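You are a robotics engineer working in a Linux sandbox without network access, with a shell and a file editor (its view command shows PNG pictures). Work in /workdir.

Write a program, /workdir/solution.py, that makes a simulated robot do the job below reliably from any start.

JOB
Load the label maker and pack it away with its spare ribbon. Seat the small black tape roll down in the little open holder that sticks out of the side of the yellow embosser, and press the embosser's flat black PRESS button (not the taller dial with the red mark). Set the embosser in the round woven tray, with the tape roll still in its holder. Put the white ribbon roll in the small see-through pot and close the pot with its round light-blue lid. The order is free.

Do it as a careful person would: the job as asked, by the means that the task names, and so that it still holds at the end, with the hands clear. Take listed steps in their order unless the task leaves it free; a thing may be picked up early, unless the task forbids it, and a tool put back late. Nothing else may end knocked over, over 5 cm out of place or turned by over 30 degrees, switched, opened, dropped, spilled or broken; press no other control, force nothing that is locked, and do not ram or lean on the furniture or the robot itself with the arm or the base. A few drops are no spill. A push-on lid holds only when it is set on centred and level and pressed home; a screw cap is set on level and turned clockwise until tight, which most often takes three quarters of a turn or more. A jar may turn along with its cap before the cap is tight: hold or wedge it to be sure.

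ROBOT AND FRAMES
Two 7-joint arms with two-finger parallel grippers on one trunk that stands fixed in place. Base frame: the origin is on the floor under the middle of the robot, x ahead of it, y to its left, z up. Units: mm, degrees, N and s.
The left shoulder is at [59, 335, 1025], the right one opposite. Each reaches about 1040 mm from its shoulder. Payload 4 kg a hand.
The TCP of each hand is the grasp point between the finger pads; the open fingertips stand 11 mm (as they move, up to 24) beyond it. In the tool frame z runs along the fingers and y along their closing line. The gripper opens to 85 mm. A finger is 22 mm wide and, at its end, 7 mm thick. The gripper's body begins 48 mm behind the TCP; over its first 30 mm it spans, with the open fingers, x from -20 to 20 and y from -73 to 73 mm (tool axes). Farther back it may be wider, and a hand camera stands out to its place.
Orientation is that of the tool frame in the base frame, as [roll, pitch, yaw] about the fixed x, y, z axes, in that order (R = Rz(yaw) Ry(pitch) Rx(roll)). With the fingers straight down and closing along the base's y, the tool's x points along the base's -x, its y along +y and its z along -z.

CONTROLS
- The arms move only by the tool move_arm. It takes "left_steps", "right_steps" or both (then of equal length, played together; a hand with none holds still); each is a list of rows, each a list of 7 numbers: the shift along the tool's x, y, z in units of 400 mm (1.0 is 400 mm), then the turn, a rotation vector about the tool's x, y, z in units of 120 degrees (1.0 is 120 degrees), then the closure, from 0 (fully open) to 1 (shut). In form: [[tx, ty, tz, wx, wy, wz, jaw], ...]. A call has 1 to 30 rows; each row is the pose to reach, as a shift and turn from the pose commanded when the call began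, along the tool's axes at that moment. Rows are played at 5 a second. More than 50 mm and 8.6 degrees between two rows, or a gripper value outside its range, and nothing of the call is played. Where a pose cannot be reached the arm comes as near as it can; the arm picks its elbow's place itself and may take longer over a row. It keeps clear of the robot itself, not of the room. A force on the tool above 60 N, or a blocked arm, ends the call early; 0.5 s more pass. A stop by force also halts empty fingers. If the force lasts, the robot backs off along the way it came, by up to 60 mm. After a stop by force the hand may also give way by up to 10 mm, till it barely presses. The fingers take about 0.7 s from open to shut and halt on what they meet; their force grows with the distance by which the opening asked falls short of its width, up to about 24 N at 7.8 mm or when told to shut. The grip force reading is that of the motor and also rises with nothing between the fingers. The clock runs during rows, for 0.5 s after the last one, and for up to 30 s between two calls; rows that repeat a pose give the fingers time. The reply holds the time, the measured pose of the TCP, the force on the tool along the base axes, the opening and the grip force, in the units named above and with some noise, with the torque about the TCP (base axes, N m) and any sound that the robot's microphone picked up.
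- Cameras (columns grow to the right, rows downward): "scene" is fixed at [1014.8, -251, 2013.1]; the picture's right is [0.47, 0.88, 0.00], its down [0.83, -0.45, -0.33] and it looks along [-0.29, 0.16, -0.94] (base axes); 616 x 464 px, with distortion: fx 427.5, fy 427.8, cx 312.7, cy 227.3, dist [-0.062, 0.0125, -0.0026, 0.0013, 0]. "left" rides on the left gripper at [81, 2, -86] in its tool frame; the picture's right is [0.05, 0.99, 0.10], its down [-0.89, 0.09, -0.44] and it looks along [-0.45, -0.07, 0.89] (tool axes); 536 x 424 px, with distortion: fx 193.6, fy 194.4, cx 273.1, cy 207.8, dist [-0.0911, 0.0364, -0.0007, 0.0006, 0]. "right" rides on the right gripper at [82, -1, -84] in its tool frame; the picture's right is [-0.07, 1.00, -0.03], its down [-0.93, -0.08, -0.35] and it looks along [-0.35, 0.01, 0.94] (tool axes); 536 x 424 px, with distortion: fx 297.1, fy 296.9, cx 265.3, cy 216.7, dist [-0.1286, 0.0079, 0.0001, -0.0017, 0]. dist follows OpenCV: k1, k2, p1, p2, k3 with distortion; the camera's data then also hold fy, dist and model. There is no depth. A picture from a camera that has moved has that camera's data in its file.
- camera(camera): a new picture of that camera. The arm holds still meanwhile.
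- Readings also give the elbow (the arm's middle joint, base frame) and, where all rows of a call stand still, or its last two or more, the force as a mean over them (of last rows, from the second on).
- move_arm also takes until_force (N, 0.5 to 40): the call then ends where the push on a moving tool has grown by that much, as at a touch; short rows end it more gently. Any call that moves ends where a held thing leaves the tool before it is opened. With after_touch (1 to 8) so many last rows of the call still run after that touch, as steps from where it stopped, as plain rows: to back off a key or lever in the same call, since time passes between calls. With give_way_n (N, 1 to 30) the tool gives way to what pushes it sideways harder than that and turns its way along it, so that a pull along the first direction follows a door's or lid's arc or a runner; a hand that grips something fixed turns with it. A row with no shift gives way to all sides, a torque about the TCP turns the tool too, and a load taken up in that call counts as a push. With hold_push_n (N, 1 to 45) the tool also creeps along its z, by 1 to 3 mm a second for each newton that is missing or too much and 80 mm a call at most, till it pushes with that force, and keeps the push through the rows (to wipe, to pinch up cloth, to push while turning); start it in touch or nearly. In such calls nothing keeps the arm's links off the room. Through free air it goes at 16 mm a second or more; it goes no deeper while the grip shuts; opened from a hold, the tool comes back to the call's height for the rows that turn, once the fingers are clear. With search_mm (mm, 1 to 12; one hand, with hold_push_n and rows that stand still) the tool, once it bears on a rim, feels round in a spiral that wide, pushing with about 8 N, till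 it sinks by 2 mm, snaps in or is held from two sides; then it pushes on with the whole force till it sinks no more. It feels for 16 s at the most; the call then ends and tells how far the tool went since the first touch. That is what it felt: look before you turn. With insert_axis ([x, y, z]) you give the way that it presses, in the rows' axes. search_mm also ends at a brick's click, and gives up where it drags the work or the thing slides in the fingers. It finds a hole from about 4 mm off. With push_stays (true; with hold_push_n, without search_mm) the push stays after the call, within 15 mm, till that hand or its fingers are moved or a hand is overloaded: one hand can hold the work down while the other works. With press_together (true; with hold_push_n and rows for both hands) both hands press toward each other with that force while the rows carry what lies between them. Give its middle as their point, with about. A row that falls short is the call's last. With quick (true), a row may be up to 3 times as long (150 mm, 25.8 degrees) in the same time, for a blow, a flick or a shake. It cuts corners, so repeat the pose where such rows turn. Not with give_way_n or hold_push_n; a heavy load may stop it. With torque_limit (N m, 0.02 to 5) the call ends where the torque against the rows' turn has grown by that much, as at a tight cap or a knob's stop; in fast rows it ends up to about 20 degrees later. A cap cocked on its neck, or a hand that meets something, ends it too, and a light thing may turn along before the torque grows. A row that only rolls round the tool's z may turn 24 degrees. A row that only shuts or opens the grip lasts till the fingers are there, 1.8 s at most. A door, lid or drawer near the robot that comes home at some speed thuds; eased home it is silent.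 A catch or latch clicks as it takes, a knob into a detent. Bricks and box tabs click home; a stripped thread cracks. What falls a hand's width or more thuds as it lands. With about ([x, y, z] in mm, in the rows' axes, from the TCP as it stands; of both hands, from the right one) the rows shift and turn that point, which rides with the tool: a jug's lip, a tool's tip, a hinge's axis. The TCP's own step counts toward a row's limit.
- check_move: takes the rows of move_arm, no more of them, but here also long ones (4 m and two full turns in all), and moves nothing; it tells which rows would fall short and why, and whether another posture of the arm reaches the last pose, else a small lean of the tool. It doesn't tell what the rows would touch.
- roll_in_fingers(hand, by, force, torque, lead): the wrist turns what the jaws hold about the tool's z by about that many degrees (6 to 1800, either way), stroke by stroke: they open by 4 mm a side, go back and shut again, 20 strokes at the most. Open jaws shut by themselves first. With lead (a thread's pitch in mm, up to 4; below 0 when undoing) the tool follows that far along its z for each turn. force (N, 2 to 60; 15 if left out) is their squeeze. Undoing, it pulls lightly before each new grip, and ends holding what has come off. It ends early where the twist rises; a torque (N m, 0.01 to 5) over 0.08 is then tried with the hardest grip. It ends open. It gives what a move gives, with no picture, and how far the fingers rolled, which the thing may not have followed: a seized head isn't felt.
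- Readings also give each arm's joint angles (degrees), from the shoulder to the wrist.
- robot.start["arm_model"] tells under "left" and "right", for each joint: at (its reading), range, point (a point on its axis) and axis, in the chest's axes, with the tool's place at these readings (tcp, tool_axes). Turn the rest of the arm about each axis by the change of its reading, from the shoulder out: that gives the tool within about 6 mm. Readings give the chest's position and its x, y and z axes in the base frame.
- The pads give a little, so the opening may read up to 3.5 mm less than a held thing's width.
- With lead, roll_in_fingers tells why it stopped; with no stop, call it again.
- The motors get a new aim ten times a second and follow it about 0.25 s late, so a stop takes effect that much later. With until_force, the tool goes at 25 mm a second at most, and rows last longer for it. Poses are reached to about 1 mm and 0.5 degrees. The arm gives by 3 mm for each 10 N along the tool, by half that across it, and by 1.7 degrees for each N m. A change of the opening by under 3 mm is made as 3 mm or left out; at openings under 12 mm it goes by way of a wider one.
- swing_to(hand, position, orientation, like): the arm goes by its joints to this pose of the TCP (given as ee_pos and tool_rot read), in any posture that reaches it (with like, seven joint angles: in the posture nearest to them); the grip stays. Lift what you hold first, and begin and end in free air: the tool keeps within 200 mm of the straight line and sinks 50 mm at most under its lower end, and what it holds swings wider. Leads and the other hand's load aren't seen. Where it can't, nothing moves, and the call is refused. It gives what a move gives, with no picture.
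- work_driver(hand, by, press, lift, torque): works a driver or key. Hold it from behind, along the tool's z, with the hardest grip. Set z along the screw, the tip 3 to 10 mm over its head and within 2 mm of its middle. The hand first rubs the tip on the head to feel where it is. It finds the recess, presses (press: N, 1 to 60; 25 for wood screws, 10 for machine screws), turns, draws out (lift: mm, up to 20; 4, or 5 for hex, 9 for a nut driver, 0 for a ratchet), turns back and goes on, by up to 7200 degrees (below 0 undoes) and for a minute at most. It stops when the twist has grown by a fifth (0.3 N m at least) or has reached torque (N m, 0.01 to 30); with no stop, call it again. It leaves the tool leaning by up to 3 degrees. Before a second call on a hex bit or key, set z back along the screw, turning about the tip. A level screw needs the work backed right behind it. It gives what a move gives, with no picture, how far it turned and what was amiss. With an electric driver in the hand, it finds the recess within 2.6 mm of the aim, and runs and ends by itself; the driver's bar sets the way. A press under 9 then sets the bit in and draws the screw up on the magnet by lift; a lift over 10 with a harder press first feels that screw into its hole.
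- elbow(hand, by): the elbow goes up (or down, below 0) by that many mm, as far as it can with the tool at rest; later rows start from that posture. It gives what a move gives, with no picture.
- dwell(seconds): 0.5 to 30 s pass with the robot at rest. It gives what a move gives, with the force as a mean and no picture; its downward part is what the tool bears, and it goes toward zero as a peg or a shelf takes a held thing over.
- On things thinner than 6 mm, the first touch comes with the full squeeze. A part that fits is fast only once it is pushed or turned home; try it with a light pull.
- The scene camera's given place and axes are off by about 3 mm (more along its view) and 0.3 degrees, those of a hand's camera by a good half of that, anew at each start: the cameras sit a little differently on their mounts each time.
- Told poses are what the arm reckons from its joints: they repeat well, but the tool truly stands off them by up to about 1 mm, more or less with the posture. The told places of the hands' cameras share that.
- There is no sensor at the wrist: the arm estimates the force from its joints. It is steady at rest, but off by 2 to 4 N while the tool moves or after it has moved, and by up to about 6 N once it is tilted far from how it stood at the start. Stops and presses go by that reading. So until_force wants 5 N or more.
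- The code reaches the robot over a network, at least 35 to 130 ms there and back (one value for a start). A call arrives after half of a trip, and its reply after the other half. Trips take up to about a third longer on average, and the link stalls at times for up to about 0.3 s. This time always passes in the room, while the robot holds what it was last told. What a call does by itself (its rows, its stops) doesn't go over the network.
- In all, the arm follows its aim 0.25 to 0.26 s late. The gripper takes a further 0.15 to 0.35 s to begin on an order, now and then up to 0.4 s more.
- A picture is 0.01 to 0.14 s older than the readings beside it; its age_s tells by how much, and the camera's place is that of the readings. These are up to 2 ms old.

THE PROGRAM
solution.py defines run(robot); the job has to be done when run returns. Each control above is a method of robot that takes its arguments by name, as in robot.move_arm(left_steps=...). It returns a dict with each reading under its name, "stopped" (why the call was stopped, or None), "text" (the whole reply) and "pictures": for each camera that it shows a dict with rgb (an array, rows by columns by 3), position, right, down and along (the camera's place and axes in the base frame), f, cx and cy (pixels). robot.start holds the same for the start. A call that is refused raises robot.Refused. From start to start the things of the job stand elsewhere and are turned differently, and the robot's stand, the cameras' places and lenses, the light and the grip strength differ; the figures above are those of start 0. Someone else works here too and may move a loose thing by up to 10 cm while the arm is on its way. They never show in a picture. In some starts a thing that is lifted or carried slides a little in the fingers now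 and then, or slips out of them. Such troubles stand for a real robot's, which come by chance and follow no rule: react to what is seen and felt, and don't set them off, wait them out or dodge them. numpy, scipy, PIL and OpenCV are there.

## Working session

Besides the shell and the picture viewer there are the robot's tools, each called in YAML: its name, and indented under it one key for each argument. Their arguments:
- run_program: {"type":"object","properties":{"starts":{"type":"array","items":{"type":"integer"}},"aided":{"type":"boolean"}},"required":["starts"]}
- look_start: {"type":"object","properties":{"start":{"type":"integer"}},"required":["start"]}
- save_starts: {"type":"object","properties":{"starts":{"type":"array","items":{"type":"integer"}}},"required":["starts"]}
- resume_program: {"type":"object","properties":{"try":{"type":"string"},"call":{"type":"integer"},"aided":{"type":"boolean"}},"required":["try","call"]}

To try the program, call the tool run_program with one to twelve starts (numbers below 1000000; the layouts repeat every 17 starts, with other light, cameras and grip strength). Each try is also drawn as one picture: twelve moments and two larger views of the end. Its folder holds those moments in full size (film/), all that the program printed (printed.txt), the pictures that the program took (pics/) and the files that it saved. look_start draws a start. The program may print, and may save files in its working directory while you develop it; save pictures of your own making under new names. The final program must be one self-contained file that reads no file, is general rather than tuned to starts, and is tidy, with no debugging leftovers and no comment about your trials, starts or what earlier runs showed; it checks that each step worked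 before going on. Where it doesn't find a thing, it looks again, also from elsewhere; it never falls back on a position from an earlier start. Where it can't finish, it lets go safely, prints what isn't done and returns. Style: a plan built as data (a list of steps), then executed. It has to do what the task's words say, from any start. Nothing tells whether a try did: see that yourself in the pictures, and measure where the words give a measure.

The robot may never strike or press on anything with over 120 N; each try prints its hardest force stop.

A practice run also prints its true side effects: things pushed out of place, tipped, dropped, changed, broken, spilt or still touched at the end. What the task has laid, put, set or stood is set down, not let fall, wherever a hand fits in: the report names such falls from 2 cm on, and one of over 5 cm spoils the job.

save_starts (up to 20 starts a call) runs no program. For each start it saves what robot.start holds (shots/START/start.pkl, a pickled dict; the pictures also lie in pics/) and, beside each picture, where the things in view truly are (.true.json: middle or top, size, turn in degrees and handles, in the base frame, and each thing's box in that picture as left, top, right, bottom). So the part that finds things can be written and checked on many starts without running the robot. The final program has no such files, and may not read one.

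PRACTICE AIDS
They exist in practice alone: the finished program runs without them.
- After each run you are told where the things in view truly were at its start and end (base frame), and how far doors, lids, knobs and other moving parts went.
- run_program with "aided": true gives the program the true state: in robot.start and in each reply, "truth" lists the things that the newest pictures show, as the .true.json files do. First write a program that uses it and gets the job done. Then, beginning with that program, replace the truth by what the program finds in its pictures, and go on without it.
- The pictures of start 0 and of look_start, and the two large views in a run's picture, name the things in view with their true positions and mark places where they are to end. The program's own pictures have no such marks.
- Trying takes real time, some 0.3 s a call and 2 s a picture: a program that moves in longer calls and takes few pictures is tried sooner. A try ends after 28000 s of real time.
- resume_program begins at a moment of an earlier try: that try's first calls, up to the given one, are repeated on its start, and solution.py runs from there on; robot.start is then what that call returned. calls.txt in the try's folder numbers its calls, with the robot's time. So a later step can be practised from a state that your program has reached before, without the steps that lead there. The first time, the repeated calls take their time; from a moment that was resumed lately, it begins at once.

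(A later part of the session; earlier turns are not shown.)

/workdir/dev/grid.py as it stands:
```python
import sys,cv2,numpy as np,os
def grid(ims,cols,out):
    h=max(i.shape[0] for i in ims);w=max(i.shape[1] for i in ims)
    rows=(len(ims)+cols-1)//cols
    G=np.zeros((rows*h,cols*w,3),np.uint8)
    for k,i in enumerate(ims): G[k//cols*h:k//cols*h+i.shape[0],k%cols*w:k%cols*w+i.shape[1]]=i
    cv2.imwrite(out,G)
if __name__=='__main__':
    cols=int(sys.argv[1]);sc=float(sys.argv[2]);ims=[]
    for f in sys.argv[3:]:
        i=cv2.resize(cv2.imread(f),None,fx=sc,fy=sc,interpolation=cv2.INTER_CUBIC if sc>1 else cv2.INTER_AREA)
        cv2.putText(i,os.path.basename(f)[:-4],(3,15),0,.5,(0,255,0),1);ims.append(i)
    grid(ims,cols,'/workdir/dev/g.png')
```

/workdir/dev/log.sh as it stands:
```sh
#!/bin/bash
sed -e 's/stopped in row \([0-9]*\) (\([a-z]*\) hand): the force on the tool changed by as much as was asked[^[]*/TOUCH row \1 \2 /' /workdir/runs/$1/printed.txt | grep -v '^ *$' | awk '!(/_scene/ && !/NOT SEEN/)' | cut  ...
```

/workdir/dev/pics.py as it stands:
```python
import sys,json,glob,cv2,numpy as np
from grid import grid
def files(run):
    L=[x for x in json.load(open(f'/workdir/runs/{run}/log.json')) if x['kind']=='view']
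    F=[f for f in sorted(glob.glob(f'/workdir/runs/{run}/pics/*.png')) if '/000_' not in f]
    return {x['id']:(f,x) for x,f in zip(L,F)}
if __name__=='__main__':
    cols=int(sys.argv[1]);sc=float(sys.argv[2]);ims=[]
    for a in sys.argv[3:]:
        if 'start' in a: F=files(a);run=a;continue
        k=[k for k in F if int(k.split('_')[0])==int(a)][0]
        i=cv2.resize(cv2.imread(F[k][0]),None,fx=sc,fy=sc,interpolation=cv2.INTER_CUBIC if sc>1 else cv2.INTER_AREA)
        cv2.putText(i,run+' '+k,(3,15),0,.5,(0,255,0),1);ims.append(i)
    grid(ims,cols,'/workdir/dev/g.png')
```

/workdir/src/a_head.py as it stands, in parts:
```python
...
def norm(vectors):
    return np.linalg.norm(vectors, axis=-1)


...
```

```bash
cd /workdir; dev/log.sh 013_start12
```

```text
#2 t14.1 survey
#3 t14.1 feel_counter
    lower short 0.0 give [ 0.4  0.4 -0.6]
    #6 t24.0 TOUCH row 9 left [] [([648.5, 246.8, 926.2], [-0.1, -0.3, 1.6], 0.0)]
    #7 t25.1 TOUCH row 3 left [] [([648.4, 246.8, 926.2], [-0.3, 0.0, 1.0], 0.0)]
    lower short 31.7 give [0. 0. 0.]
    floor 901.2 903.0
#7 t25.1 survey
    012_left ribbon [659.2  30.4 901.2] 0.0 like 1.50 err [ 2.2  0.4 -1.8] 0.0 tilt 0
    014_left ribbon [657.8  31.3 901.2] 0.0 like 1.38 err [ 0.8  1.3 -1.8] 0.0 tilt 0
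    camera shift left 2.5
    017_right tape [ 642.2 -190.8  901.2] -0.0 like 1.50 err [ 2.2  0.2 -1.8] -0.0 tilt 0
    019_right tape [ 641.1 -190.9  901.2] -0.0 like 1.50 err [ 1.1  0.1 -1.8] -0.0 tilt 0
    camera shift right 1.6
#19 t43.7 carry_embosser
#19 t43.7 inspect tray
    021_right tray [ 757.4 -421.8  901.2] -0.0 like 0.69 err [ 1.4 -0.8 -1.8] -0.0 tilt 0
#21 t45.7 inspect embosser
    023_right embosser [831.2 -65.2 901.2] -174.3 like 1.50 err [ 0.8  0.5 -1.8] -0.3 tilt 0
    carry cost 46 Place(foot=array([771.2, -65.2, 901.2]), yaw=np.float64(-144.25520513669468)) 28.0
    026_right embosser [832.2 -65.  901.2] -174.3 like 0.57 err [ 1.9  0.8 -1.8] -0.3 tilt 0
#26 t58.8 move_embosser
    give [array([ 2.8, 11.6,  0.1]), array([  3.5, -12.6,  -1. ])]
    give [array([ 3.4, 12.1, -4.3]), array([  3.1, -12. ,  -3.7])]
    give [array([-0.9, 10.8, -5.1]), array([  5.9, -13.2,  -0.8])]
#35 t76.1 inspect embosser
      ~ embosser now [770.6 -66.7 903. ] (was [830.4 -65.8 903. ]) tilt 0
    039_right embosser [772.1 -66.9 901.2] -145.0 like 1.45 err [ 1.4 -0.2 -1.8] -0.0 tilt 0
    carry cost 40 Place(foot=array([ 736.7, -415.1,  906.5]), yaw=-110) 66.0
    042_right embosser [771.5 -68.3 901.2] -144.9 like 0.79 err [ 0.9 -1.6 -1.8] 0.1 tilt 0
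#42 t91.8 move_embosser
    #43 t95.6 TOUCH row 11 left [] [([816.9, -15.8, 945.1], [-0.7, -2.0, 3.3], 0.0), ([716.5, -103.7, 948.7], [-2.6, 2.2, 0.4], 0.0)]
    give [array([10.6, 14.5,  2.1]), array([-6. , -7.2,  0.7])]
    give [array([10.1, 17. , -4.1]), array([-3.7, -8. , -5. ])]
    give [array([ 9.8, 13.8, -6.4]), array([ -2.6, -11.3,  -1.5])]
      ~ embosser now [ 740.4 -415.2  960. ] (was [770.6 -66.7 903. ]) tilt 4
      ~ pot now [793. 136. 903.] (was [795. 117. 903.]) tilt 0
    048_right tray NOT SEEN [ 756. -421.  903.]
    give [array([10.1, 16.8, -4.5]), array([-3.5, -8.8, -4.2])]
#54 t122.1 inspect embosser
      ~ embosser now [773.9 -65.8 903. ] (was [ 740.4 -415.2  960. ]) tilt 0
    058_right embosser [774.6 -65.6 901.2] -142.1 like 1.48 err [ 0.6  0.2 -1.8] -0.1 tilt 0
    carry cost 40 Place(foot=array([ 736.7, -415.1,  906.5]), yaw=-110) 66.0
    061_right embosser [774.  -66.9 901.2] -141.9 like 0.79 err [ 0.1 -1.1 -1.8] 0.1 tilt 0
#61 t137.7 move_embosser
    give [array([10. , 15.3,  2. ]), array([-5.5, -6.9,  0.5])]
    give [array([10. , 16.6, -1.4]), array([-3.6, -8.1, -5.3])]
    give [array([ 9.9, 13.2, -3.3]), array([ -2. , -12. ,  -1.1])]
      ~ embosser now [ 739.4 -415.2  961. ] (was [773.9 -65.8 903. ]) tilt 3
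    066_right tray NOT SEEN [ 756. -421.  903.]
    give [array([ 9.7, 15.7,  0.2]), array([-4. , -8.7, -5.9])]
#72 t165.4 inspect embosser
      ~ embosser now [775.7 -65.5 903. ] (was [ 739.4 -415.2  961. ]) tilt 0
    076_right embosser [776.8 -65.  901.2] -140.8 like 1.48 err [ 1.1  0.5 -1.8] 0.2 tilt 0
    carry cost 40 Place(foot=array([ 736.7, -415.1,  906.5]), yaw=-110) 66.0
    079_right embosser [776.4 -66.3 901.2] -140.6 like 0.77 err [ 0.7 -0.8 -1.8] 0.4 tilt 0
#79 t183.1 move_embosser
    give [array([10.2, 14.2,  1.9]), array([-5.5, -8. ,  0.7])]
    give [array([ 9.8, 16.6, -3.2]), array([-3.6, -7.9, -5.9])]
    give [array([10.3, 13.9, -5.4]), array([ -2.2, -11.1,  -1.7])]
      ~ embosser now [ 740.4 -415.2  961. ] (was [775.7 -65.5 903. ]) tilt 3
    084_right tray NOT SEEN [ 756. -421.  903.]
    give [array([ 9.9, 16.2, -2.6]), array([-3.5, -8.6, -6.7])]
#90 t211.8 inspect embosser
      ~ embosser now [778.2 -64.9 903. ] (was [ 740.4 -415.2  961. ]) tilt 0
    094_right embosser [779.5 -64.2 901.2] -138.6 like 1.48 err [ 1.3  0.7 -1.8] 0.4 tilt 0
#94 t219.9 survey
#96 t223.3 carry_embosser
#96 t223.3 inspect tray
    098_right tray [ 757.7 -421.1  901.2] -0.0 like 0.69 err [ 1.7 -0.1 -1.8] -0.0 tilt 0
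#98 t225.9 inspect embosser
    100_right embosser [779.2 -64.  901.2] -138.6 like 1.43 err [ 1.   0.9 -1.8] 0.4 tilt 0
    carry cost 39 Place(foot=array([ 736.9, -414.4,  906.5]), yaw=-110) 66.0
    103_right embosser [778.7 -65.6 901.2] -138.3 like 0.77 err [ 0.5 -0.7 -1.8] 0.7 tilt 0
#103 t236.1 move_embosser
    give [array([ 9.9, 15.3,  2. ]), array([-4.5, -8.2,  0.2])]
    give [array([ 9.9, 16.6, -1. ]), array([-2.7, -8.6, -4.7])]
    give [array([ 9.9, 13.7, -3.5]), array([ -1.4, -11.3,  -1.9])]
      ~ embosser now [ 741.1 -414.1  962. ] (was [778.2 -64.9 903. ]) tilt 3
    108_right tray [ 753.1 -434.7  901.2] -0.0 like 0.17 err [ -2.9 -13.7  -1.8] -0.0 tilt 0
    give [array([ 9.9, 16.9, -1.4]), array([-2.4, -8.6, -4. ])]
#114 t264.0 inspect embosser
      ~ embosser now [780.7 -64.3 903. ] (was [ 741.1 -414.1  962. ]) tilt 0
    118_right embosser [781.9 -63.5 901.2] -136.6 like 1.48 err [ 1.2  0.8 -1.8] 0.4 tilt 0
    carry cost 39 Place(foot=array([ 736.9, -414.4,  906.5]), yaw=-110) 66.0
    121_right embosser [781.7 -64.8 901.2] -136.3 like 0.75 err [ 1.  -0.4 -1.8] 0.7 tilt 0
#121 t280.5 move_embosser
    give [array([ 9.7, 15.2,  1.9]), array([-3.8, -8.8,  1. ])]
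    give [array([ 9.5, 16.5, -1.5]), array([-1.6, -9.4, -4.5])]
    give [array([10.2, 13. , -3.9]), array([ -1.4, -12.4,  -0.9])]
      ~ embosser now [ 740.1 -415.1  961. ] (was [780.7 -64.3 903. ]) tilt 3
    126_right tray [ 757.9 -432.1  901.2] 0.0 like 0.29 err [  1.9 -11.1  -1.8] 0.0 tilt 0
#131 t303.5 inspect embosser
    135_right embosser [ 738.7 -414.9  906.5] -111.2 like 1.33 err [ 1.   0.  -2.5] -0.2 tilt 0
#135 t312.0 pick_up tape
    137_right tape [ 641.  -190.6  901.2] 0.0 like 1.50 err [ 1.   0.4 -1.8] 0.0 tilt 0
    lower short 0.0 give [ 0.5 -0.  -0.3]
      ~ tape now [ 728. -222.  903.] (was [ 640. -191.  903.]) tilt 0
    140_right stands_at tape [-1.7  1.5  0. ] 0.00
Setback: the tape is not between the fingers
#140 t319.2 survey
    143_scene tape NOT SEEN at former place
#143 t323.6 pick_up tape
    145_right tape [ 727.5 -221.6  901.2] 0.0 like 1.50 err [-0.5  0.4 -1.8] 0.0 tilt 0
    lower short 0.0 give [ 0.5 -0.1 -0.5]
    148_right stands_at tape [0.1 0.2 0. ] 0.93
#149 t334.4 put_in_place tape
      ~ tape now [ 692. -538.  999.] (was [ 728. -222.  903.]) tilt 0
    152_right held lean 6 seen-above [-0.1 -2.7 -4.4] delta [ 0.3 -0.6 -1.5] share 0.96 offset [  1.    0.2 -29.7] true [  0.2   0.1 -26.9] tilt 0
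    152_right embosser [ 737.5 -415.3  906.5] -111.0 like 1.19 err [-0.2 -0.4 -2.5] 0.0 tilt 0
    lower short 0.0 give [ 0.5 -0.2 -0.1]
      ~ tape now [ 733. -484.  940.] (was [ 692. -538.  999.]) tilt 0
    155_right held lean 6 seen-above [-0.1 -2.7 -4.4] delta [ 0.2 -2.2 -3.7] share 0.79 offset [  2.8   0.2 -31.7] true [  0.6   0.5 -27.1] tilt 0
    155_right stands_at embosser [0.8 0.3 0. ] 0.78
    lower short 0.0 give [ 0.3 -0.5 -0.4]
    161_right embosser [ 737.3 -415.2  906.5] -111.0 like 1.23 err [-0.4 -0.3 -2.5] 0.0 tilt 0
    161_right tape [ 734.4 -482.9  916.2] -0.0 like 0.81 err [-0.6  0.1 -2.8] -0.0 tilt 0
#161 t352.2 press embosser click
    163_right embosser [ 738.9 -414.9  906.5] -111.2 like 1.26 err [ 1.1  0.  -2.5] -0.2 tilt 0
    lower short 0.0 give [-0.  -0.7 -0.3]
    #166 t360.5  ['heard: click'] [([784.3, -432.5, 984.3], [-1.4, -0.1, 5.4], 0.0)]
#167 t362.0 pick_up ribbon
    171_left ribbon [657.9  30.6 901.2] -0.0 like 1.50 err [ 0.9  0.6 -1.8] -0.0 tilt 0
    lower short 0.0 give [0.4 0.1 1.4]
    174_left stands_at ribbon [-0.4 -0.4  0. ] 0.89
#175 t376.9 put_in_place ribbon
      ~ ribbon now [711. 148. 991.] (was [657.  30. 903.]) tilt 0
    178_left held lean 21 seen-above [-0.3 -0.7  0.9] delta [ 2.2 -3.9 13.5] share 0.65 offset [  1.7   0.1 -25.7] true [ 10.8  -0.1 -35.1] tilt 0
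#178 t380.9 set_aside
    #179 t382.9  ['left hand out of reach, approached as far as the arm can: row 3 (row 3: joint 1 at its end (1 is at the shoulder); short by 8.0 mm and 1.0 degrees)'] [([716.6, 69.0, 1027.9], [-0.1, 0.9, -1.1], 34.3)]
Setback: the left arm fell short of a pose
#179 t382.9 survey
      ~ ribbon now [ 423.  406. 1072.] (was [711. 148. 991.]) tilt 4
#181 t387.0 pick_up ribbon
#181 t387.0 put_in_place ribbon
      ~ ribbon now [710. 147. 989.] (was [ 423.  406. 1072.]) tilt 0
    183_left held lean 21 seen-above [-0.3 -0.7  0.9] delta [ 2.4 -4.2 14.8] share 0.67 offset [  0.8   0.1 -24.6] true [ 10.4  -0.8 -35.9] tilt 0
#183 t391.0 set_aside
    lower short 0.0 give [ 0.6 -0.6  1.6]
Setback: the ribbon has shifted in the fingers
#186 t399.5 survey
      ~ ribbon now [656.  31. 903.] (was [710. 147. 989.]) tilt 0
#189 t404.3 pick_up ribbon
    191_left ribbon [656.7  31.2 901.2] -0.0 like 1.50 err [ 0.7  0.2 -1.8] -0.0 tilt 0
    lower short 0.0 give [ 0.4 -0.7 -1. ]
    194_left stands_at ribbon [-0.5  0.1  0. ] 0.94
#195 t414.5 put_in_place ribbon
      ~ ribbon now [709. 147. 991.] (was [656.  31. 903.]) tilt 0
    198_left held lean 21 seen-above [-0.5 -0.5  1.8] delta [ 1.4 -4.8 14.4] share 0.68 offset [  0.6  -0.  -22.6] true [ 10.7  -1.4 -32.8] tilt 0
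#198 t418.6 set_aside
    #199 t420.0  ['left hand out of reach, approached as far as the arm can: row 3 (row 3: joint 1 at its end (1 is at the shoulder); short by 10.0 mm and 1.0 degrees)'] [([716.1, 66.7, 1024.7], [-0.2, 0.3, -0.7], 34.8)]
Setback: the left arm fell short of a pose
#199 t420.0 set_aside
    #200 t420.9  ['left hand out of reach, approached as far as the arm can: row 1 (row 1: joint 1 at its end (1 is at the shoulder); short by 9.0 mm and 0.0 degrees)'] [([716.1, 66.9, 1025.8], [0.1, -0.4, -1.2], 34.8)]
Setback: the left arm fell short of a pose
#200 t420.9 set_aside
    #201 t421.7  ['left hand out of reach, approached as far as the arm can: row 1 (row 1: joint 1 at its end (1 is at the shoulder); short by 9.0 mm and 0.0 degrees)'] [([716.5, 66.1, 1025.5], [-0.2, -0.3, 0.2], 34.8)]
Setback: the left arm fell short of a pose
Not done: the arms are ready
Done: the counter's height is known
Done: the left camera is trued up
Done: the right camera is trued up
Done: the embosser stands in the tray
Done: the tape roll sits in its holder
Done: the PRESS button has been pressed
Not done: the ribbon roll lies in the pot
Not done: the pot is closed with its lid
calls 201
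```

```bash
cd /workdir/dev; python pics.py 4 0.9 013_start12 42 48 126 174 178 155 013_start1 90 109 112 013_start7 89 93 96; ../dev/log.sh 013_start8 | sed -n '/pick_up ribbon/,$p'; grep _scene ../runs/013_start8/printed.txt | tail -22
```

```text
#65 t121.0 pick_up ribbon
    069_left ribbon [ 568.  -189.   908.1] 0.0 like 1.50 err [-1.  -2.  -0.9] 0.0 tilt 0
    lower short 0.0 give [ 0.7  0.5 -0.2]
    072_left stands_at ribbon [0.  0.7 0. ] 1.00
#73 t135.4 put_in_place ribbon
      ~ ribbon now [639. 229. 998.] (was [ 569. -187.  909.]) tilt 0
    076_left held lean 12 seen-above [0.  0.7 0. ] delta [-1.2 -0.7  0.2] share 0.84 offset [  3.8  -2.2 -35.7] true [  5.6  -0.7 -34.6] tilt 0
    076_left pot [715.4 217.2 908.1] 0.0 like 1.50 err [ 0.4 -1.8 -0.9] 0.0 tilt 0
    lower short 0.0 give [ 1.1 -0.1 -0.4]
      ~ ribbon now [715. 219. 967.] (was [639. 229. 998.]) tilt 0
    079_left held lean 12 seen-above [0.  0.7 0. ] delta [-1.3 -0.5 -0.3] share 0.84 offset [  4.1  -2.2 -36.1] true [  5.6  -0.6 -35.2] tilt 0
    079_left stands_at pot [ 0.7 -0.1  0. ] 0.83
    lower short 0.0 give [ 0.6  0.2 -0.5]
    085_left pot [715.6 217.6 908.1] 0.0 like 1.50 err [ 0.6 -1.4 -0.9] 0.0 tilt 0
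    085_left stands_at pot [-0. -0.  0.] 1.00
    085_left ribbon [715.6 217.6 912.1] 0.0 like 0.00 err [ 1.6 -1.4 -0.9] 0.0 tilt 0
#85 t150.6 pick_up lid
    087_left lid [615.2 118.8 908.1] 0.0 like 1.50 err [ 0.2 -2.2 -0.9] 0.0 tilt 0
    lower short 0.0 give [ 0.4  0.1 -0.4]
    090_left stands_at lid [0.5 0.1 0. ] 1.00
#91 t159.0 put_in_place lid
      ~ lid now [ 649.  226. 1014.] (was [615. 121. 909.]) tilt 0
    094_left held lean 3 seen-above [ 0.   0.2 -0.7] delta [-0.5 -2.5 -0. ] share 0.97 offset [  0.   -2.7 -19. ] true [  1.4  -0.4 -18.9] tilt 0
    094_left pot [715.3 217.2 908.1] 0.0 like 1.50 err [ 0.3 -1.8 -0.9] 0.0 tilt 0
    lower short 0.0 give [ 0.3  0.2 -0.2]
      ~ lid now [681. 226. 968.] (was [ 649.  226. 1014.]) tilt 0
    097_left held lean 3 seen-above [ 0.   0.2 -0.7] delta [-3.  -0.4 -2.6] share 0.65 offset [  3.2  -1.6 -21.3] true [  0.5  -0.1 -17.9] tilt 0
    097_left stands_at pot [0.2 0.1 0. ] 1.00
    #99 t169.1 TOUCH row 11 left [] [([717.9, 218.2, 974.4], [-1.5, 1.0, 0.5], 69.2)]
    #100 t170.4 TOUCH row 4 left [] [([717.6, 218.2, 974.3], [-1.2, 1.4, 0.7], 69.2)]
    lower short 13.7 give [0. 0. 0.]
      ~ lid now [718. 218. 951.] (was [681. 226. 968.]) tilt 6
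    104_left lid [718.4 216.8 951.1] 0.0 like 1.50 err [ 0.4 -1.2  0.1] 0.0 tilt 6
#104 t174.8 press lid snap
    106_left lid [719.2 216.8 951.1] 0.0 like 1.50 err [ 1.2 -1.2  0.1] 0.0 tilt 6
    lower short 0.0 give [-0.1 -0.5 -0. ]
    #118 t190.0 stopped in row 2 (left hand): the arm was blocked; the commanded pose is now the measured one ['stops so far: 1'] [([728.6, 216.5, 988.4], [0.1, 0.0, 3.3], 0.0)]
#119 t191.2 survey
#122 t195.0 pick_up lid
    124_left lid [719.8 216.5 951.1] 0.0 like 1.50 err [-0.2 -1.5  0.1] 0.0 tilt 6
#124 t197.6 put_in_place lid
#124 t197.6 press lid snap
    126_left lid [720.3 216.2 951.1] 0.0 like 1.50 err [ 0.3 -1.8  0.1] 0.0 tilt 6
    lower short 0.0 give [ 0.9 -1.8 -1.5]
    #130 t205.2  ['heard: snap', 'stops so far: 1'] [([727.7, 213.2, 984.3], [-1.9, -2.3, 11.3], 0.0)]
#131 t206.6 survey
    134_scene pot NOT SEEN at former place
    134_scene ribbon NOT SEEN at former place
    134_scene ribbon NOT SEEN [717. 218. 913.]
#134 t210.4 pick_up lid
    136_right lid [727.8 249.8 908.1] -0.0 like 0.00 err [  9.8  30.8 -41.9] -0.0 tilt 0
    138_right lid NOT SEEN [718. 219. 950.]
Setback: the lid is not where it was
#139 t221.8 survey
    140_scene ribbon NOT SEEN at former place
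    140_scene ribbon NOT SEEN [717. 218. 913.]
Done: the arms are ready
Done: the counter's height is known
Done: the left camera is trued up
Done: the right camera is trued up
Done: the embosser stands in the tray
Done: the tape roll sits in its holder
Done: the PRESS button has been pressed
Not done: the ribbon roll lies in the pot
Not done: the pot is closed with its lid
calls 140
    010_scene pot [711.8 211.8 908.1] 0.0 like 0.99 err [-3.2 -7.2 -0.9] 0.0 tilt 0
    010_scene tape [ 601.6 -131.6  908.1] 0.0 like 0.42 err [-4.4 -3.6 -0.9] 0.0 tilt 0
    010_scene ribbon [ 564.7 -191.5  908.1] -0.0 like 1.50 err [-4.3 -4.5 -0.9] -0.0 tilt 0
    122_scene tray [ 697.8 -403.6  908.1] 0.0 like 1.01 err [-0.2  4.4 -0.9] 0.0 tilt 0
    122_scene embosser [ 680.4 -416.6  913.4] -20.3 like 0.68 err [ 0.5  3.7 -1.6] 0.7 tilt 0
    122_scene lid [719.2 221.6 951.1] 0.0 like 1.38 err [-0.8  3.6  0.1] 0.0 tilt 6
    122_scene tape [ 749.6 -421.3  923.1] -0.0 like 1.46 err [-1.4  3.7 -1.9] -0.0 tilt 0
    134_scene tray [ 697.8 -403.6  908.1] 0.0 like 0.97 err [-0.2  4.4 -0.9] 0.0 tilt 0
    134_scene embosser [ 680.5 -416.8  913.4] -20.0 like 0.63 err [ 0.5  3.5 -1.6] 1.0 tilt 0
    134_scene lid [717.6 220.4 951.1] 0.0 like 1.49 err [-0.4  1.4  1.1] 0.0 tilt 0
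    134_scene pot NOT SEEN at former place
    134_scene pot [930.7 -57.8 908.1] -0.0 like 0.42 err [ 212.7 -276.8   -0.9] -0.0 tilt 0
    134_scene tape [ 749.6 -421.3  923.1] -0.0 like 1.46 err [-1.4  3.7 -1.9] -0.0 tilt 0
    134_scene ribbon NOT SEEN at former place
    134_scene ribbon NOT SEEN [717. 218. 913.]
    140_scene tray [ 697.7 -403.7  908.1] 0.0 like 0.95 err [-0.3  4.3 -0.9] 0.0 tilt 0
    140_scene embosser [ 680.4 -416.6  913.4] -20.2 like 0.68 err [ 0.5  3.7 -1.6] 0.8 tilt 0
    140_scene lid [715.4 240.5 908.1] 0.0 like 1.44 err [ -2.6  21.5 -41.9] 0.0 tilt 0
    140_scene pot [930.8 -57.5 908.1] -0.0 like 0.44 err [ 212.8 -276.5   -0.9] -0.0 tilt 0
    140_scene tape [ 749.6 -421.3  923.1] -0.0 like 1.38 err [-1.4  3.7 -1.9] -0.0 tilt 0
    140_scene ribbon NOT SEEN at former place
    140_scene ribbon NOT SEEN [717. 218. 913.]
```

View /workdir/dev/g.png

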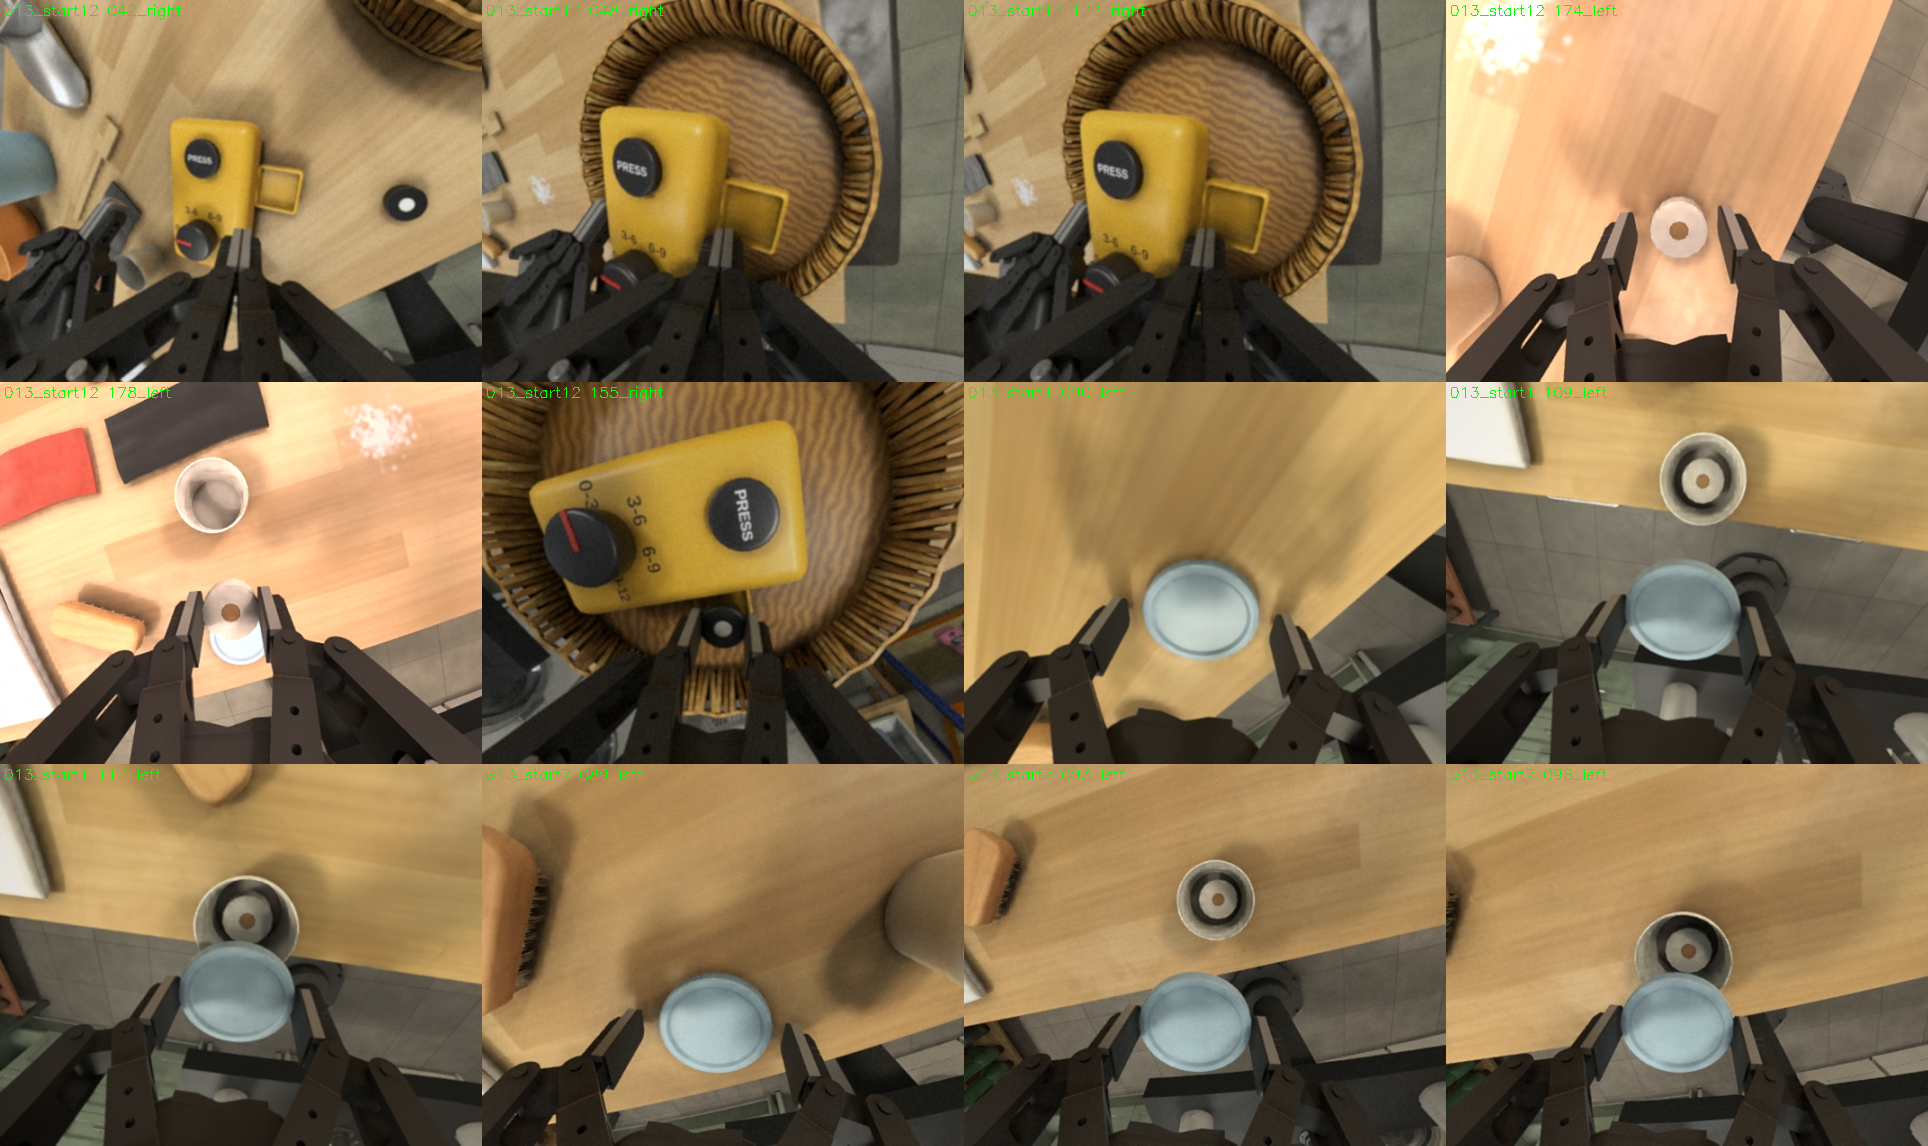

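```bash
cd /workdir; sed -n 94,100p runs/013_start7/calls.txt | cut -c1-200; cat > solution.py <<'E'
import numpy as np
from scipy.spatial.transform import Rotation
def run(robot):
    r=robot.start
    A=Rotation.from_euler('xyz',r['left_tool_rot'],degrees=True).as_matrix()
    def tr():
        c=robot.camera(camera='left');T={x['name']:x for x in c['truth']}
        print('   ',[(k,T[k]['centre'],T[k].get('tilt')) for k in ('lid','weaning pot') if k in T]);return T
    def mv(d,n=3,**k):
        rows=[[*(np.array(d)*(i+1)/n@A/400),0,0,0,1] for i in range(n)]
        return robot.move_arm(left_steps=rows+rows[-1:]*2,**k)
    z0=r['left_ee_pos'][2]
    for off in ((2.5,0),(0,-3),(-3,2),(-2,-2),(1,4)):
        T=tr();d=np.array(T['weaning pot']['centre'])-T['lid']['centre'];d[2]=-5;d[:2]+=off
        r=mv(d);print('off',off,r['left_ee_pos'],r['time_s'])
        r=robot.move_arm(left_steps=[[0,0,0,0,0,0,1]]*5,hold_push_n=8,search_mm=5,insert_axis=(np.array([0,0,-1.])@A).tolist())
        print(r['time_s'],r['left_ee_pos'],r['left_wrist_force'],r['stopped'],[l for l in r['text'].split('\n') if not l.startswith(('left_','right_','time','chest','truth'))])
        tr()
        r=mv([0,0,z0-r['left_ee_pos'][2]],5)
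E
```

```text
94 169.9 s move_arm
95 171.3 s move_arm
96 171.5 s camera
97 172.9 s move_arm
98 175.2 s move_arm
99 176.5 s move_arm
100 177.9 s move_arm
```

resume_program:
  try: "013_start7"
  call: 97
  aided: true

```text
start 7: the program ran to its end; ended at 279 s after 25 calls; force stops 0; side effects: weaning pot/cap is still touched; picture: runs/014_start7/film.png
truly, at the start (base frame, mm): embossing tape roll middle [662.0, 65.0, 907.0], turned -22.0 degrees; tape embosser tape bay top [760.0, 48.0, 910.0], turned 100.0 degrees; tape embosser press button middle [747.0, -21.0, 949.0], slid to -0.0 (shut 0.0, open 3.0); tape embosser middle [787.0, 8.0, 923.0], turned 100.0 degrees; seagrass tray middle [733.0, -245.0, 925.0], turned 97.0 degrees; ribbon roll middle [623.0, 18.0, 911.0], turned -118.0 degrees; weaning pot middle [642.0, 199.0, 924.0], turned -85.0 degrees; lid middle [605.0, 332.0, 905.0], turned -88.0 degrees; tape embosser size wheel middle [825.0, -7.0, 957.0], turned to 0.0 degrees (shut 0.0, open 180.0)
truly, at the end (base frame, mm): embossing tape roll middle [678.0, -195.0, 923.0], turned -104.0 degrees; tape embosser tape bay top [678.0, -193.0, 916.0], turned 109.0 degrees; tape embosser press button middle [676.0, -263.0, 955.0], slid to -0.0 (shut 0.0, open 3.0); tape embosser middle [712.0, -228.0, 929.0], turned 109.0 degrees; seagrass tray middle [733.0, -244.0, 925.0], turned 97.0 degrees; weaning pot middle [647.0, 203.0, 924.0], turned -78.0 degrees; lid middle [647.0, 203.0, 956.0], turned -95.0 degrees; worn sock middle [853.0, 266.0, 904.0], its own corners [[805.0, 342.0, 904.0], [829.0, 184.0, 904.0], [897.0, 190.0, 904.0], [873.0, 349.0, 904.0]], 100% lying open; stain brush middle [697.0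, 424.0, 918.0], turned -45.0 degrees; wooden laundry paddle middle [924.0, 289.0, 905.0], turned -82.0 degrees; worn sock middle [834.0, 455.0, 904.0], its own corners [[792.0, 535.0, 904.0], [803.0, 375.0, 904.0], [872.0, 375.0, 904.0], [861.0, 536.0, 904.0]], 100% lying open; flour scoop middle [1021.0, 96.0, 921.0], turned 2.0 degrees; tape embosser size wheel middle [752.0, -237.0, 963.0], turned to 0.0 degrees (shut 0.0, open 180.0); stained shirt middle [653.0, 619.0, 913.0], turned -80.0 degrees; sorting island colours bin middle [646.0, 149.0, 523.0], turned to -0.0 degrees (shut 0.0, open 38.0)
truly, parts that move: tape embosser press button slides from 0 (shut) to 3 (open) mm: -0 at the start, -0 to 3 on the way, -0 at the end; tape embosser size wheel turns from 0 (shut) to 180 (open) degrees: 0 at the start, 0 to 0 on the way, 0 at the end; sorting island whites bin turns from 0 (shut) to 38 (open) degrees: -0 at the start, -0 to -0 on the way, -0 at the end; sorting island darks bin turns from 0 (shut) to 38 (open) degrees: -0 at the start, -0 to -0 on the way, -0 at the end; sorting island colours bin turns from 0 (shut) to 38 (open) degrees: -0 at the start, -0 to -0 on the way, -0 at the end
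    [('lid', [642.0, 197.0, 962.0], 0), ('weaning pot', [642.0, 199.0, 924.0], 0)]
off (2.5, 0) [645.0, 199.3, 971.3] 174.6
192.3 [641.4, 202.7, 962.0] [-1.5, -1.0, 9.3] None ["left joints allow a turn about the tool's z of: [190.0, -200.0]", 'the left tool went since the first touch: [-3.5, 3.2, -4.4]']
    [('lid', [640.0, 203.0, 948.0], 0), ('weaning pot', [640.0, 202.0, 924.0], 0)]
    [('lid', [641.0, 203.0, 956.0], 0), ('weaning pot', [640.0, 203.0, 924.0], 0)]
off (0, -3) [640.9, 199.7, 966.3] 196.1
213.1 [639.9, 207.8, 962.2] [0.7, -2.1, 9.8] None ["left joints allow a turn about the tool's z of: [200.0, -200.0]", 'the left tool went since the first touch: [-1.2, 7.9, -4.4]']
    [('lid', [639.0, 207.0, 948.0], 1), ('weaning pot', [639.0, 207.0, 924.0], 0)]
    [('lid', [638.0, 208.0, 956.0], 1), ('weaning pot', [638.0, 208.0, 924.0], 0)]
off (-3, 2) [635.9, 210.5, 966.9] 217.0
234.3 [640.7, 208.0, 966.2] [2.8, 2.6, 8.0] None ["left joints allow a turn about the tool's z of: [200.0, -200.0]", 'the left tool went since the first touch: [4.6, -2.5, -0.4]']
    [('lid', [640.0, 208.0, 952.0], 1), ('weaning pot', [642.0, 205.0, 924.0], 1)]
    [('lid', [639.0, 206.0, 957.0], 1), ('weaning pot', [640.0, 204.0, 924.0], 0)]
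off (-2, -2) [638.3, 202.4, 966.4] 238.1
255.3 [646.3, 206.7, 961.9] [-1.7, 1.5, 9.5] None ["left joints allow a turn about the tool's z of: [190.0, -200.0]", 'the left tool went since the first touch: [7.8, 3.7, -4.3]']
    [('lid', [645.0, 206.0, 948.0], 0), ('weaning pot', [645.0, 206.0, 924.0], 0)]
    [('lid', [646.0, 204.0, 958.0], 1), ('weaning pot', [645.0, 205.0, 924.0], 0)]
off (1, 4) [646.1, 209.8, 966.2] 259.2
276.4 [649.9, 204.8, 966.3] [2.7, 1.1, 8.9] None ["left joints allow a turn about the tool's z of: [200.0, -200.0]", 'the left tool went since the first touch: [3.5, -4.7, 0.2]']
    [('lid', [649.0, 204.0, 952.0], 1), ('weaning pot', [649.0, 204.0, 926.0], 5)]
```

```bash
cd /workdir; cat > solution.py <<'E'
import numpy as np
from scipy.spatial.transform import Rotation
def run(robot):
    r=robot.start
    A=Rotation.from_euler('xyz',r['left_tool_rot'],degrees=True).as_matrix()
    def tr():
        c=robot.camera(camera='left');T={x['name']:x for x in c['truth']}
        return [(T[k]['centre'],T[k].get('tilt')) for k in ('lid','weaning pot') if k in T]
    cur=np.zeros(3)
    def mv(p,n=3,**k):
        d=np.array(p)-cur;cur[:]=p
        rows=[[*(d*(i+1)/n@A/400),0,0,0,1] for i in range(n)]
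        return robot.move_arm(left_steps=rows+rows[-1:]*1,**k)
    print(r['left_ee_pos'])
    for off in [(0,y) for y in np.arange(-1,5.1,.6)]+[(x,2) for x in (0,.6,1.2,-.6,-1.2,1.8,-1.8,2.4,-2.4,3,-3)]:
        r0=mv([*off,-7]);r=mv([*off,-17],6)
        print(np.round(off,1),r0['left_ee_pos'],r['left_ee_pos'],r['left_wrist_force'],tr())
        mv([*off,-7])
E
```

```text
(no output)
```

resume_program:
  try: "013_start7"
  call: 97
  aided: true

```text
start 7: the program ran to its end; ended at 282 s after 88 calls; force stops 0; side effects: weaning pot/cap is still touched; picture: runs/015_start7/film.png
truly, at the start (base frame, mm): embossing tape roll middle [662.0, 65.0, 907.0], turned -22.0 degrees; tape embosser tape bay top [760.0, 48.0, 910.0], turned 100.0 degrees; tape embosser press button middle [747.0, -21.0, 949.0], slid to -0.0 (shut 0.0, open 3.0); tape embosser middle [787.0, 8.0, 923.0], turned 100.0 degrees; seagrass tray middle [733.0, -245.0, 925.0], turned 97.0 degrees; ribbon roll middle [623.0, 18.0, 911.0], turned -118.0 degrees; weaning pot middle [642.0, 199.0, 924.0], turned -85.0 degrees; lid middle [605.0, 332.0, 905.0], turned -88.0 degrees; tape embosser size wheel middle [825.0, -7.0, 957.0], turned to 0.0 degrees (shut 0.0, open 180.0)
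truly, at the end (base frame, mm): embossing tape roll middle [678.0, -195.0, 923.0], turned -104.0 degrees; tape embosser tape bay top [678.0, -193.0, 916.0], turned 109.0 degrees; tape embosser press button middle [676.0, -263.0, 955.0], slid to -0.0 (shut 0.0, open 3.0); tape embosser middle [712.0, -228.0, 929.0], turned 109.0 degrees; seagrass tray middle [733.0, -244.0, 925.0], turned 97.0 degrees; ribbon roll middle [646.0, 197.0, 915.0], turned -123.0 degrees; weaning pot middle [646.0, 199.0, 924.0], turned -88.0 degrees; lid middle [639.0, 199.0, 955.0], turned -98.0 degrees; worn sock middle [853.0, 266.0, 904.0], its own corners [[805.0, 342.0, 904.0], [829.0, 184.0, 904.0], [897.0, 190.0, 904.0], [873.0, 349.0, 904.0]], 100% lying open; stain brush middle [697.0, 424.0, 918.0], turned -45.0 degrees; wooden laundry paddle middle [924.0, 289.0, 905.0], turned -82.0 degrees; worn sock middle [834.0, 455.0, 904.0], its own corners [[792.0, 535.0, 904.0], [803.0, 375.0, 904.0], [872.0, 375.0, 904.0], [861.0, 536.0, 904.0]], 100% lying open; flour scoop middle [1021.0, 96.0, 921.0], turned 2.0 degrees; tape embosser size wheel middle [752.0, -237.0, 963.0], turned to 0.0 degrees (shut 0.0, open 180.0); stained shirt middle [653.0, 619.0, 913.0], turned -80.0 degrees; sorting island colours bin middle [646.0, 149.0, 523.0], turned to -0.0 degrees (shut 0.0, open 38.0)
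truly, parts that move: tape embosser press button slides from 0 (shut) to 3 (open) mm: -0 at the start, -0 to -0 on the way, -0 at the end; tape embosser size wheel turns from 0 (shut) to 180 (open) degrees: 0 at the start, 0 to 0 on the way, 0 at the end; sorting island colours bin turns from 0 (shut) to 38 (open) degrees: -0 at the start, -0 to -0 on the way, -0 at the end
([642.0, 199.0, 952.0], 1), ([643.0, 200.0, 924.0], 1)]
[0.  0.8] [642.8, 198.1, 969.3] [643.5, 199.3, 966.0] [-2.2, -0.8, 10.1] [([643.0, 199.0, 952.0], 1), ([643.0, 200.0, 925.0], 1)]
[0.  1.4] [642.3, 198.6, 969.3] [643.9, 199.3, 965.6] [0.3, 0.2, 8.5] [([643.0, 199.0, 952.0], 1), ([644.0, 199.0, 925.0], 2)]
[0. 2.] [642.0, 200.1, 969.4] [644.2, 198.5, 965.9] [-2.5, -0.7, 9.3] [([644.0, 198.0, 952.0], 1), ([644.0, 198.0, 925.0], 3)]
[0.  2.6] [642.6, 199.9, 969.3] [643.2, 199.5, 966.4] [0.0, -0.7, 10.5] [([643.0, 199.0, 952.0], 1), ([643.0, 199.0, 925.0], 1)]
[0.  3.2] [642.8, 200.3, 969.5] [643.2, 200.7, 966.0] [-2.2, 0.4, 9.8] [([642.0, 200.0, 952.0], 1), ([643.0, 199.0, 924.0], 1)]
[0.  3.8] [643.1, 201.0, 969.6] [643.2, 201.1, 966.2] [-0.6, -0.4, 10.9] [([642.0, 201.0, 952.0], 1), ([644.0, 199.0, 924.0], 0)]
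[0.  4.4] [642.7, 202.6, 969.9] [643.3, 201.7, 966.1] [0.2, 0.2, 10.7] [([643.0, 202.0, 952.0], 0), ([644.0, 199.0, 924.0], 1)]
[0. 5.] [643.0, 202.8, 969.4] [643.5, 202.5, 966.2] [-0.9, 1.6, 10.4] [([643.0, 202.0, 952.0], 0), ([644.0, 199.0, 924.0], 1)]
[0 2] [642.9, 200.0, 969.3] [643.4, 199.8, 966.0] [-0.4, 0.4, 10.6] [([643.0, 200.0, 952.0], 1), ([645.0, 199.0, 924.0], 1)]
[0.6 2. ] [643.3, 199.7, 969.4] [644.0, 199.7, 966.2] [-1.5, -0.8, 8.9] [([643.0, 199.0, 952.0], 1), ([645.0, 199.0, 924.0], 1)]
[1.2 2. ] [643.6, 199.7, 969.6] [644.6, 199.4, 966.3] [-2.6, -0.7, 9.4] [([644.0, 199.0, 952.0], 1), ([645.0, 199.0, 925.0], 1)]
[-0.6  2. ] [642.1, 199.1, 969.1] [643.2, 199.5, 966.2] [0.3, -0.5, 9.7] [([642.0, 199.0, 952.0], 1), ([646.0, 199.0, 924.0], 0)]
[-1.2  2. ] [642.2, 199.6, 969.4] [642.4, 199.5, 966.5] [-1.3, -0.6, 11.4] [([642.0, 199.0, 952.0], 1), ([646.0, 199.0, 924.0], 0)]
[1.8 2. ] [644.3, 200.0, 969.0] [645.0, 199.7, 966.3] [-1.4, -0.2, 11.4] [([645.0, 199.0, 952.0], 1), ([646.0, 199.0, 924.0], 1)]
[-1.8  2. ] [641.4, 199.8, 969.4] [641.7, 199.7, 966.3] [0.6, -0.9, 10.7] [([641.0, 199.0, 952.0], 1), ([647.0, 199.0, 924.0], 0)]
[2.4 2. ] [645.3, 199.9, 969.7] [645.7, 199.4, 966.0] [-0.2, -0.2, 9.2] [([645.0, 199.0, 952.0], 1), ([646.0, 199.0, 925.0], 1)]
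[-2.4  2. ] [640.8, 199.6, 969.1] [641.0, 199.5, 966.0] [-0.4, 0.8, 10.0] [([640.0, 199.0, 952.0], 1), ([646.0, 199.0, 924.0], 0)]
[3 2] [645.7, 199.8, 969.5] [646.4, 198.7, 965.8] [-0.9, -1.4, 8.6] [([646.0, 198.0, 952.0], 1), ([646.0, 198.0, 925.0], 2)]
[-3  2] [639.5, 199.9, 969.7] [640.7, 199.4, 966.2] [1.1, -0.5, 12.2] [([640.0, 199.0, 952.0], 1), ([646.0, 199.0, 924.0], 0)]
```

```bash
cd /workdir; grep -h -B3 "lower short 1[0-9]" runs/013_start{0,3}/printed.txt | cut -c1-60,150-260;  cat > dev/hook.py <<'E'
import numpy as np
from scipy.spatial.transform import Rotation
def run(robot):
    r=robot.start
    A=Rotation.from_euler('xyz',r['left_tool_rot'],degrees=True).as_matrix()
    F=A[:,0]*[1,1,0];F/=np.linalg.norm(F);L=np.cross([0,0,1],F);U=np.array([0,0,1.])
    def tr():
        c=robot.camera(camera='left');return {x['name']:x for x in c['truth']}
    def sh(T): return [(T[k]['centre'],T[k].get('tilt')) for k in ('lid','weaning pot') if k in T]
    T=tr();P=np.array(r['left_ee_pos']);off=P-(np.array(T['lid']['centre'])-4.8*U)
    cur=[P,A]
    def mv(poses,**k):
        rows=[]
        for p,t in poses:
            R=Rotation.from_rotvec(-L*t,degrees=True).as_matrix();q=p+R@off;B=R@A
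            rows.append([*((q-cur[0])@cur[1]/400),*(Rotation.from_matrix(cur[1].T@B).as_rotvec(degrees=True)/120),1])
        cur[:]=q,B
        return robot.move_arm(left_steps=rows,**k)
    rng=np.random.default_rng(1)
    for e in ERR:
        rim=np.array(T['weaning pot']['centre'])+23.6*U+e[0]*F+e[1]*L+e[2]*U
        def at(x,depth,t): return rim+x*F+(31*np.sin(np.radians(t))-depth)*U,t
        mv([at(-3,-8,TILT/2),at(-6,-6,TILT),at(-6,-2,TILT),at(-6,1,TILT),at(-6,DEPTH,TILT),at(-6,DEPTH,TILT)])
        r=mv([at(x,DEPTH,TILT) for x in np.linspace(-6,DRAG,8)]);s1=sh(tr())
        r=mv([at(DRAG+EXTRA*(1-t/TILT),DEPTH,t) for t in np.linspace(TILT,0,9)]+[at(DRAG+EXTRA,d,0) for d in (4,5,6,7,8,8)])
        T=tr();print(e,'OK ' if T['lid']['centre'][2]-T['weaning pot']['foot_top_z'][0]<49 else 'BAD',s1,sh(T),r['left_wrist_force'][2])
        mv([at(DRAG+EXTRA,d,0) for d in (4,0,-4,-8)]);T=tr()
TILT,DEPTH,DRAG,EXTRA=10,3,3,2
ERR=[(0,0,0),(0,2,0),(0,-2,0),(2,1,0),(-2,-1,0),(0,1,1),(0,-1,-1),(1,3,0),(0,0,-2),(0,1.5,1.5),(-1,-3,-1),(0,0,0)]
E
cp dev/hook.py solution.py
```

```text
    106_left stands_at pot [-0.5 -0.4  0. ] 1.00
    #108 t206.0 stopped in row 10 (left hand): the force on  [([813.2, 263.4, 967.9], [0.0, 1.4, 0.9], 69.2)]
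    #109 t207.5 stopped in row 5 (left hand): the force on t [([813.6, 263.6, 967.9], [0.3, 1.3, 0.4], 69.2)]
    lower short 11.4 give [0. 0. 0.]
--
    097_left stands_at pot [-0. -0.  0.] 1.00
    #99 t178.0 stopped in row 11 (left hand): the force on t[([717.0, 359.7, 962.8], [1.0, 1.8, 0.9], 70.0)]
    #100 t179.4 stopped in row 4 (left hand): the force on t [([717.1, 359.7, 962.8], [1.2, 1.5, 0.6], 70.0)]
    lower short 10.1 give [0. 0. 0.]
```

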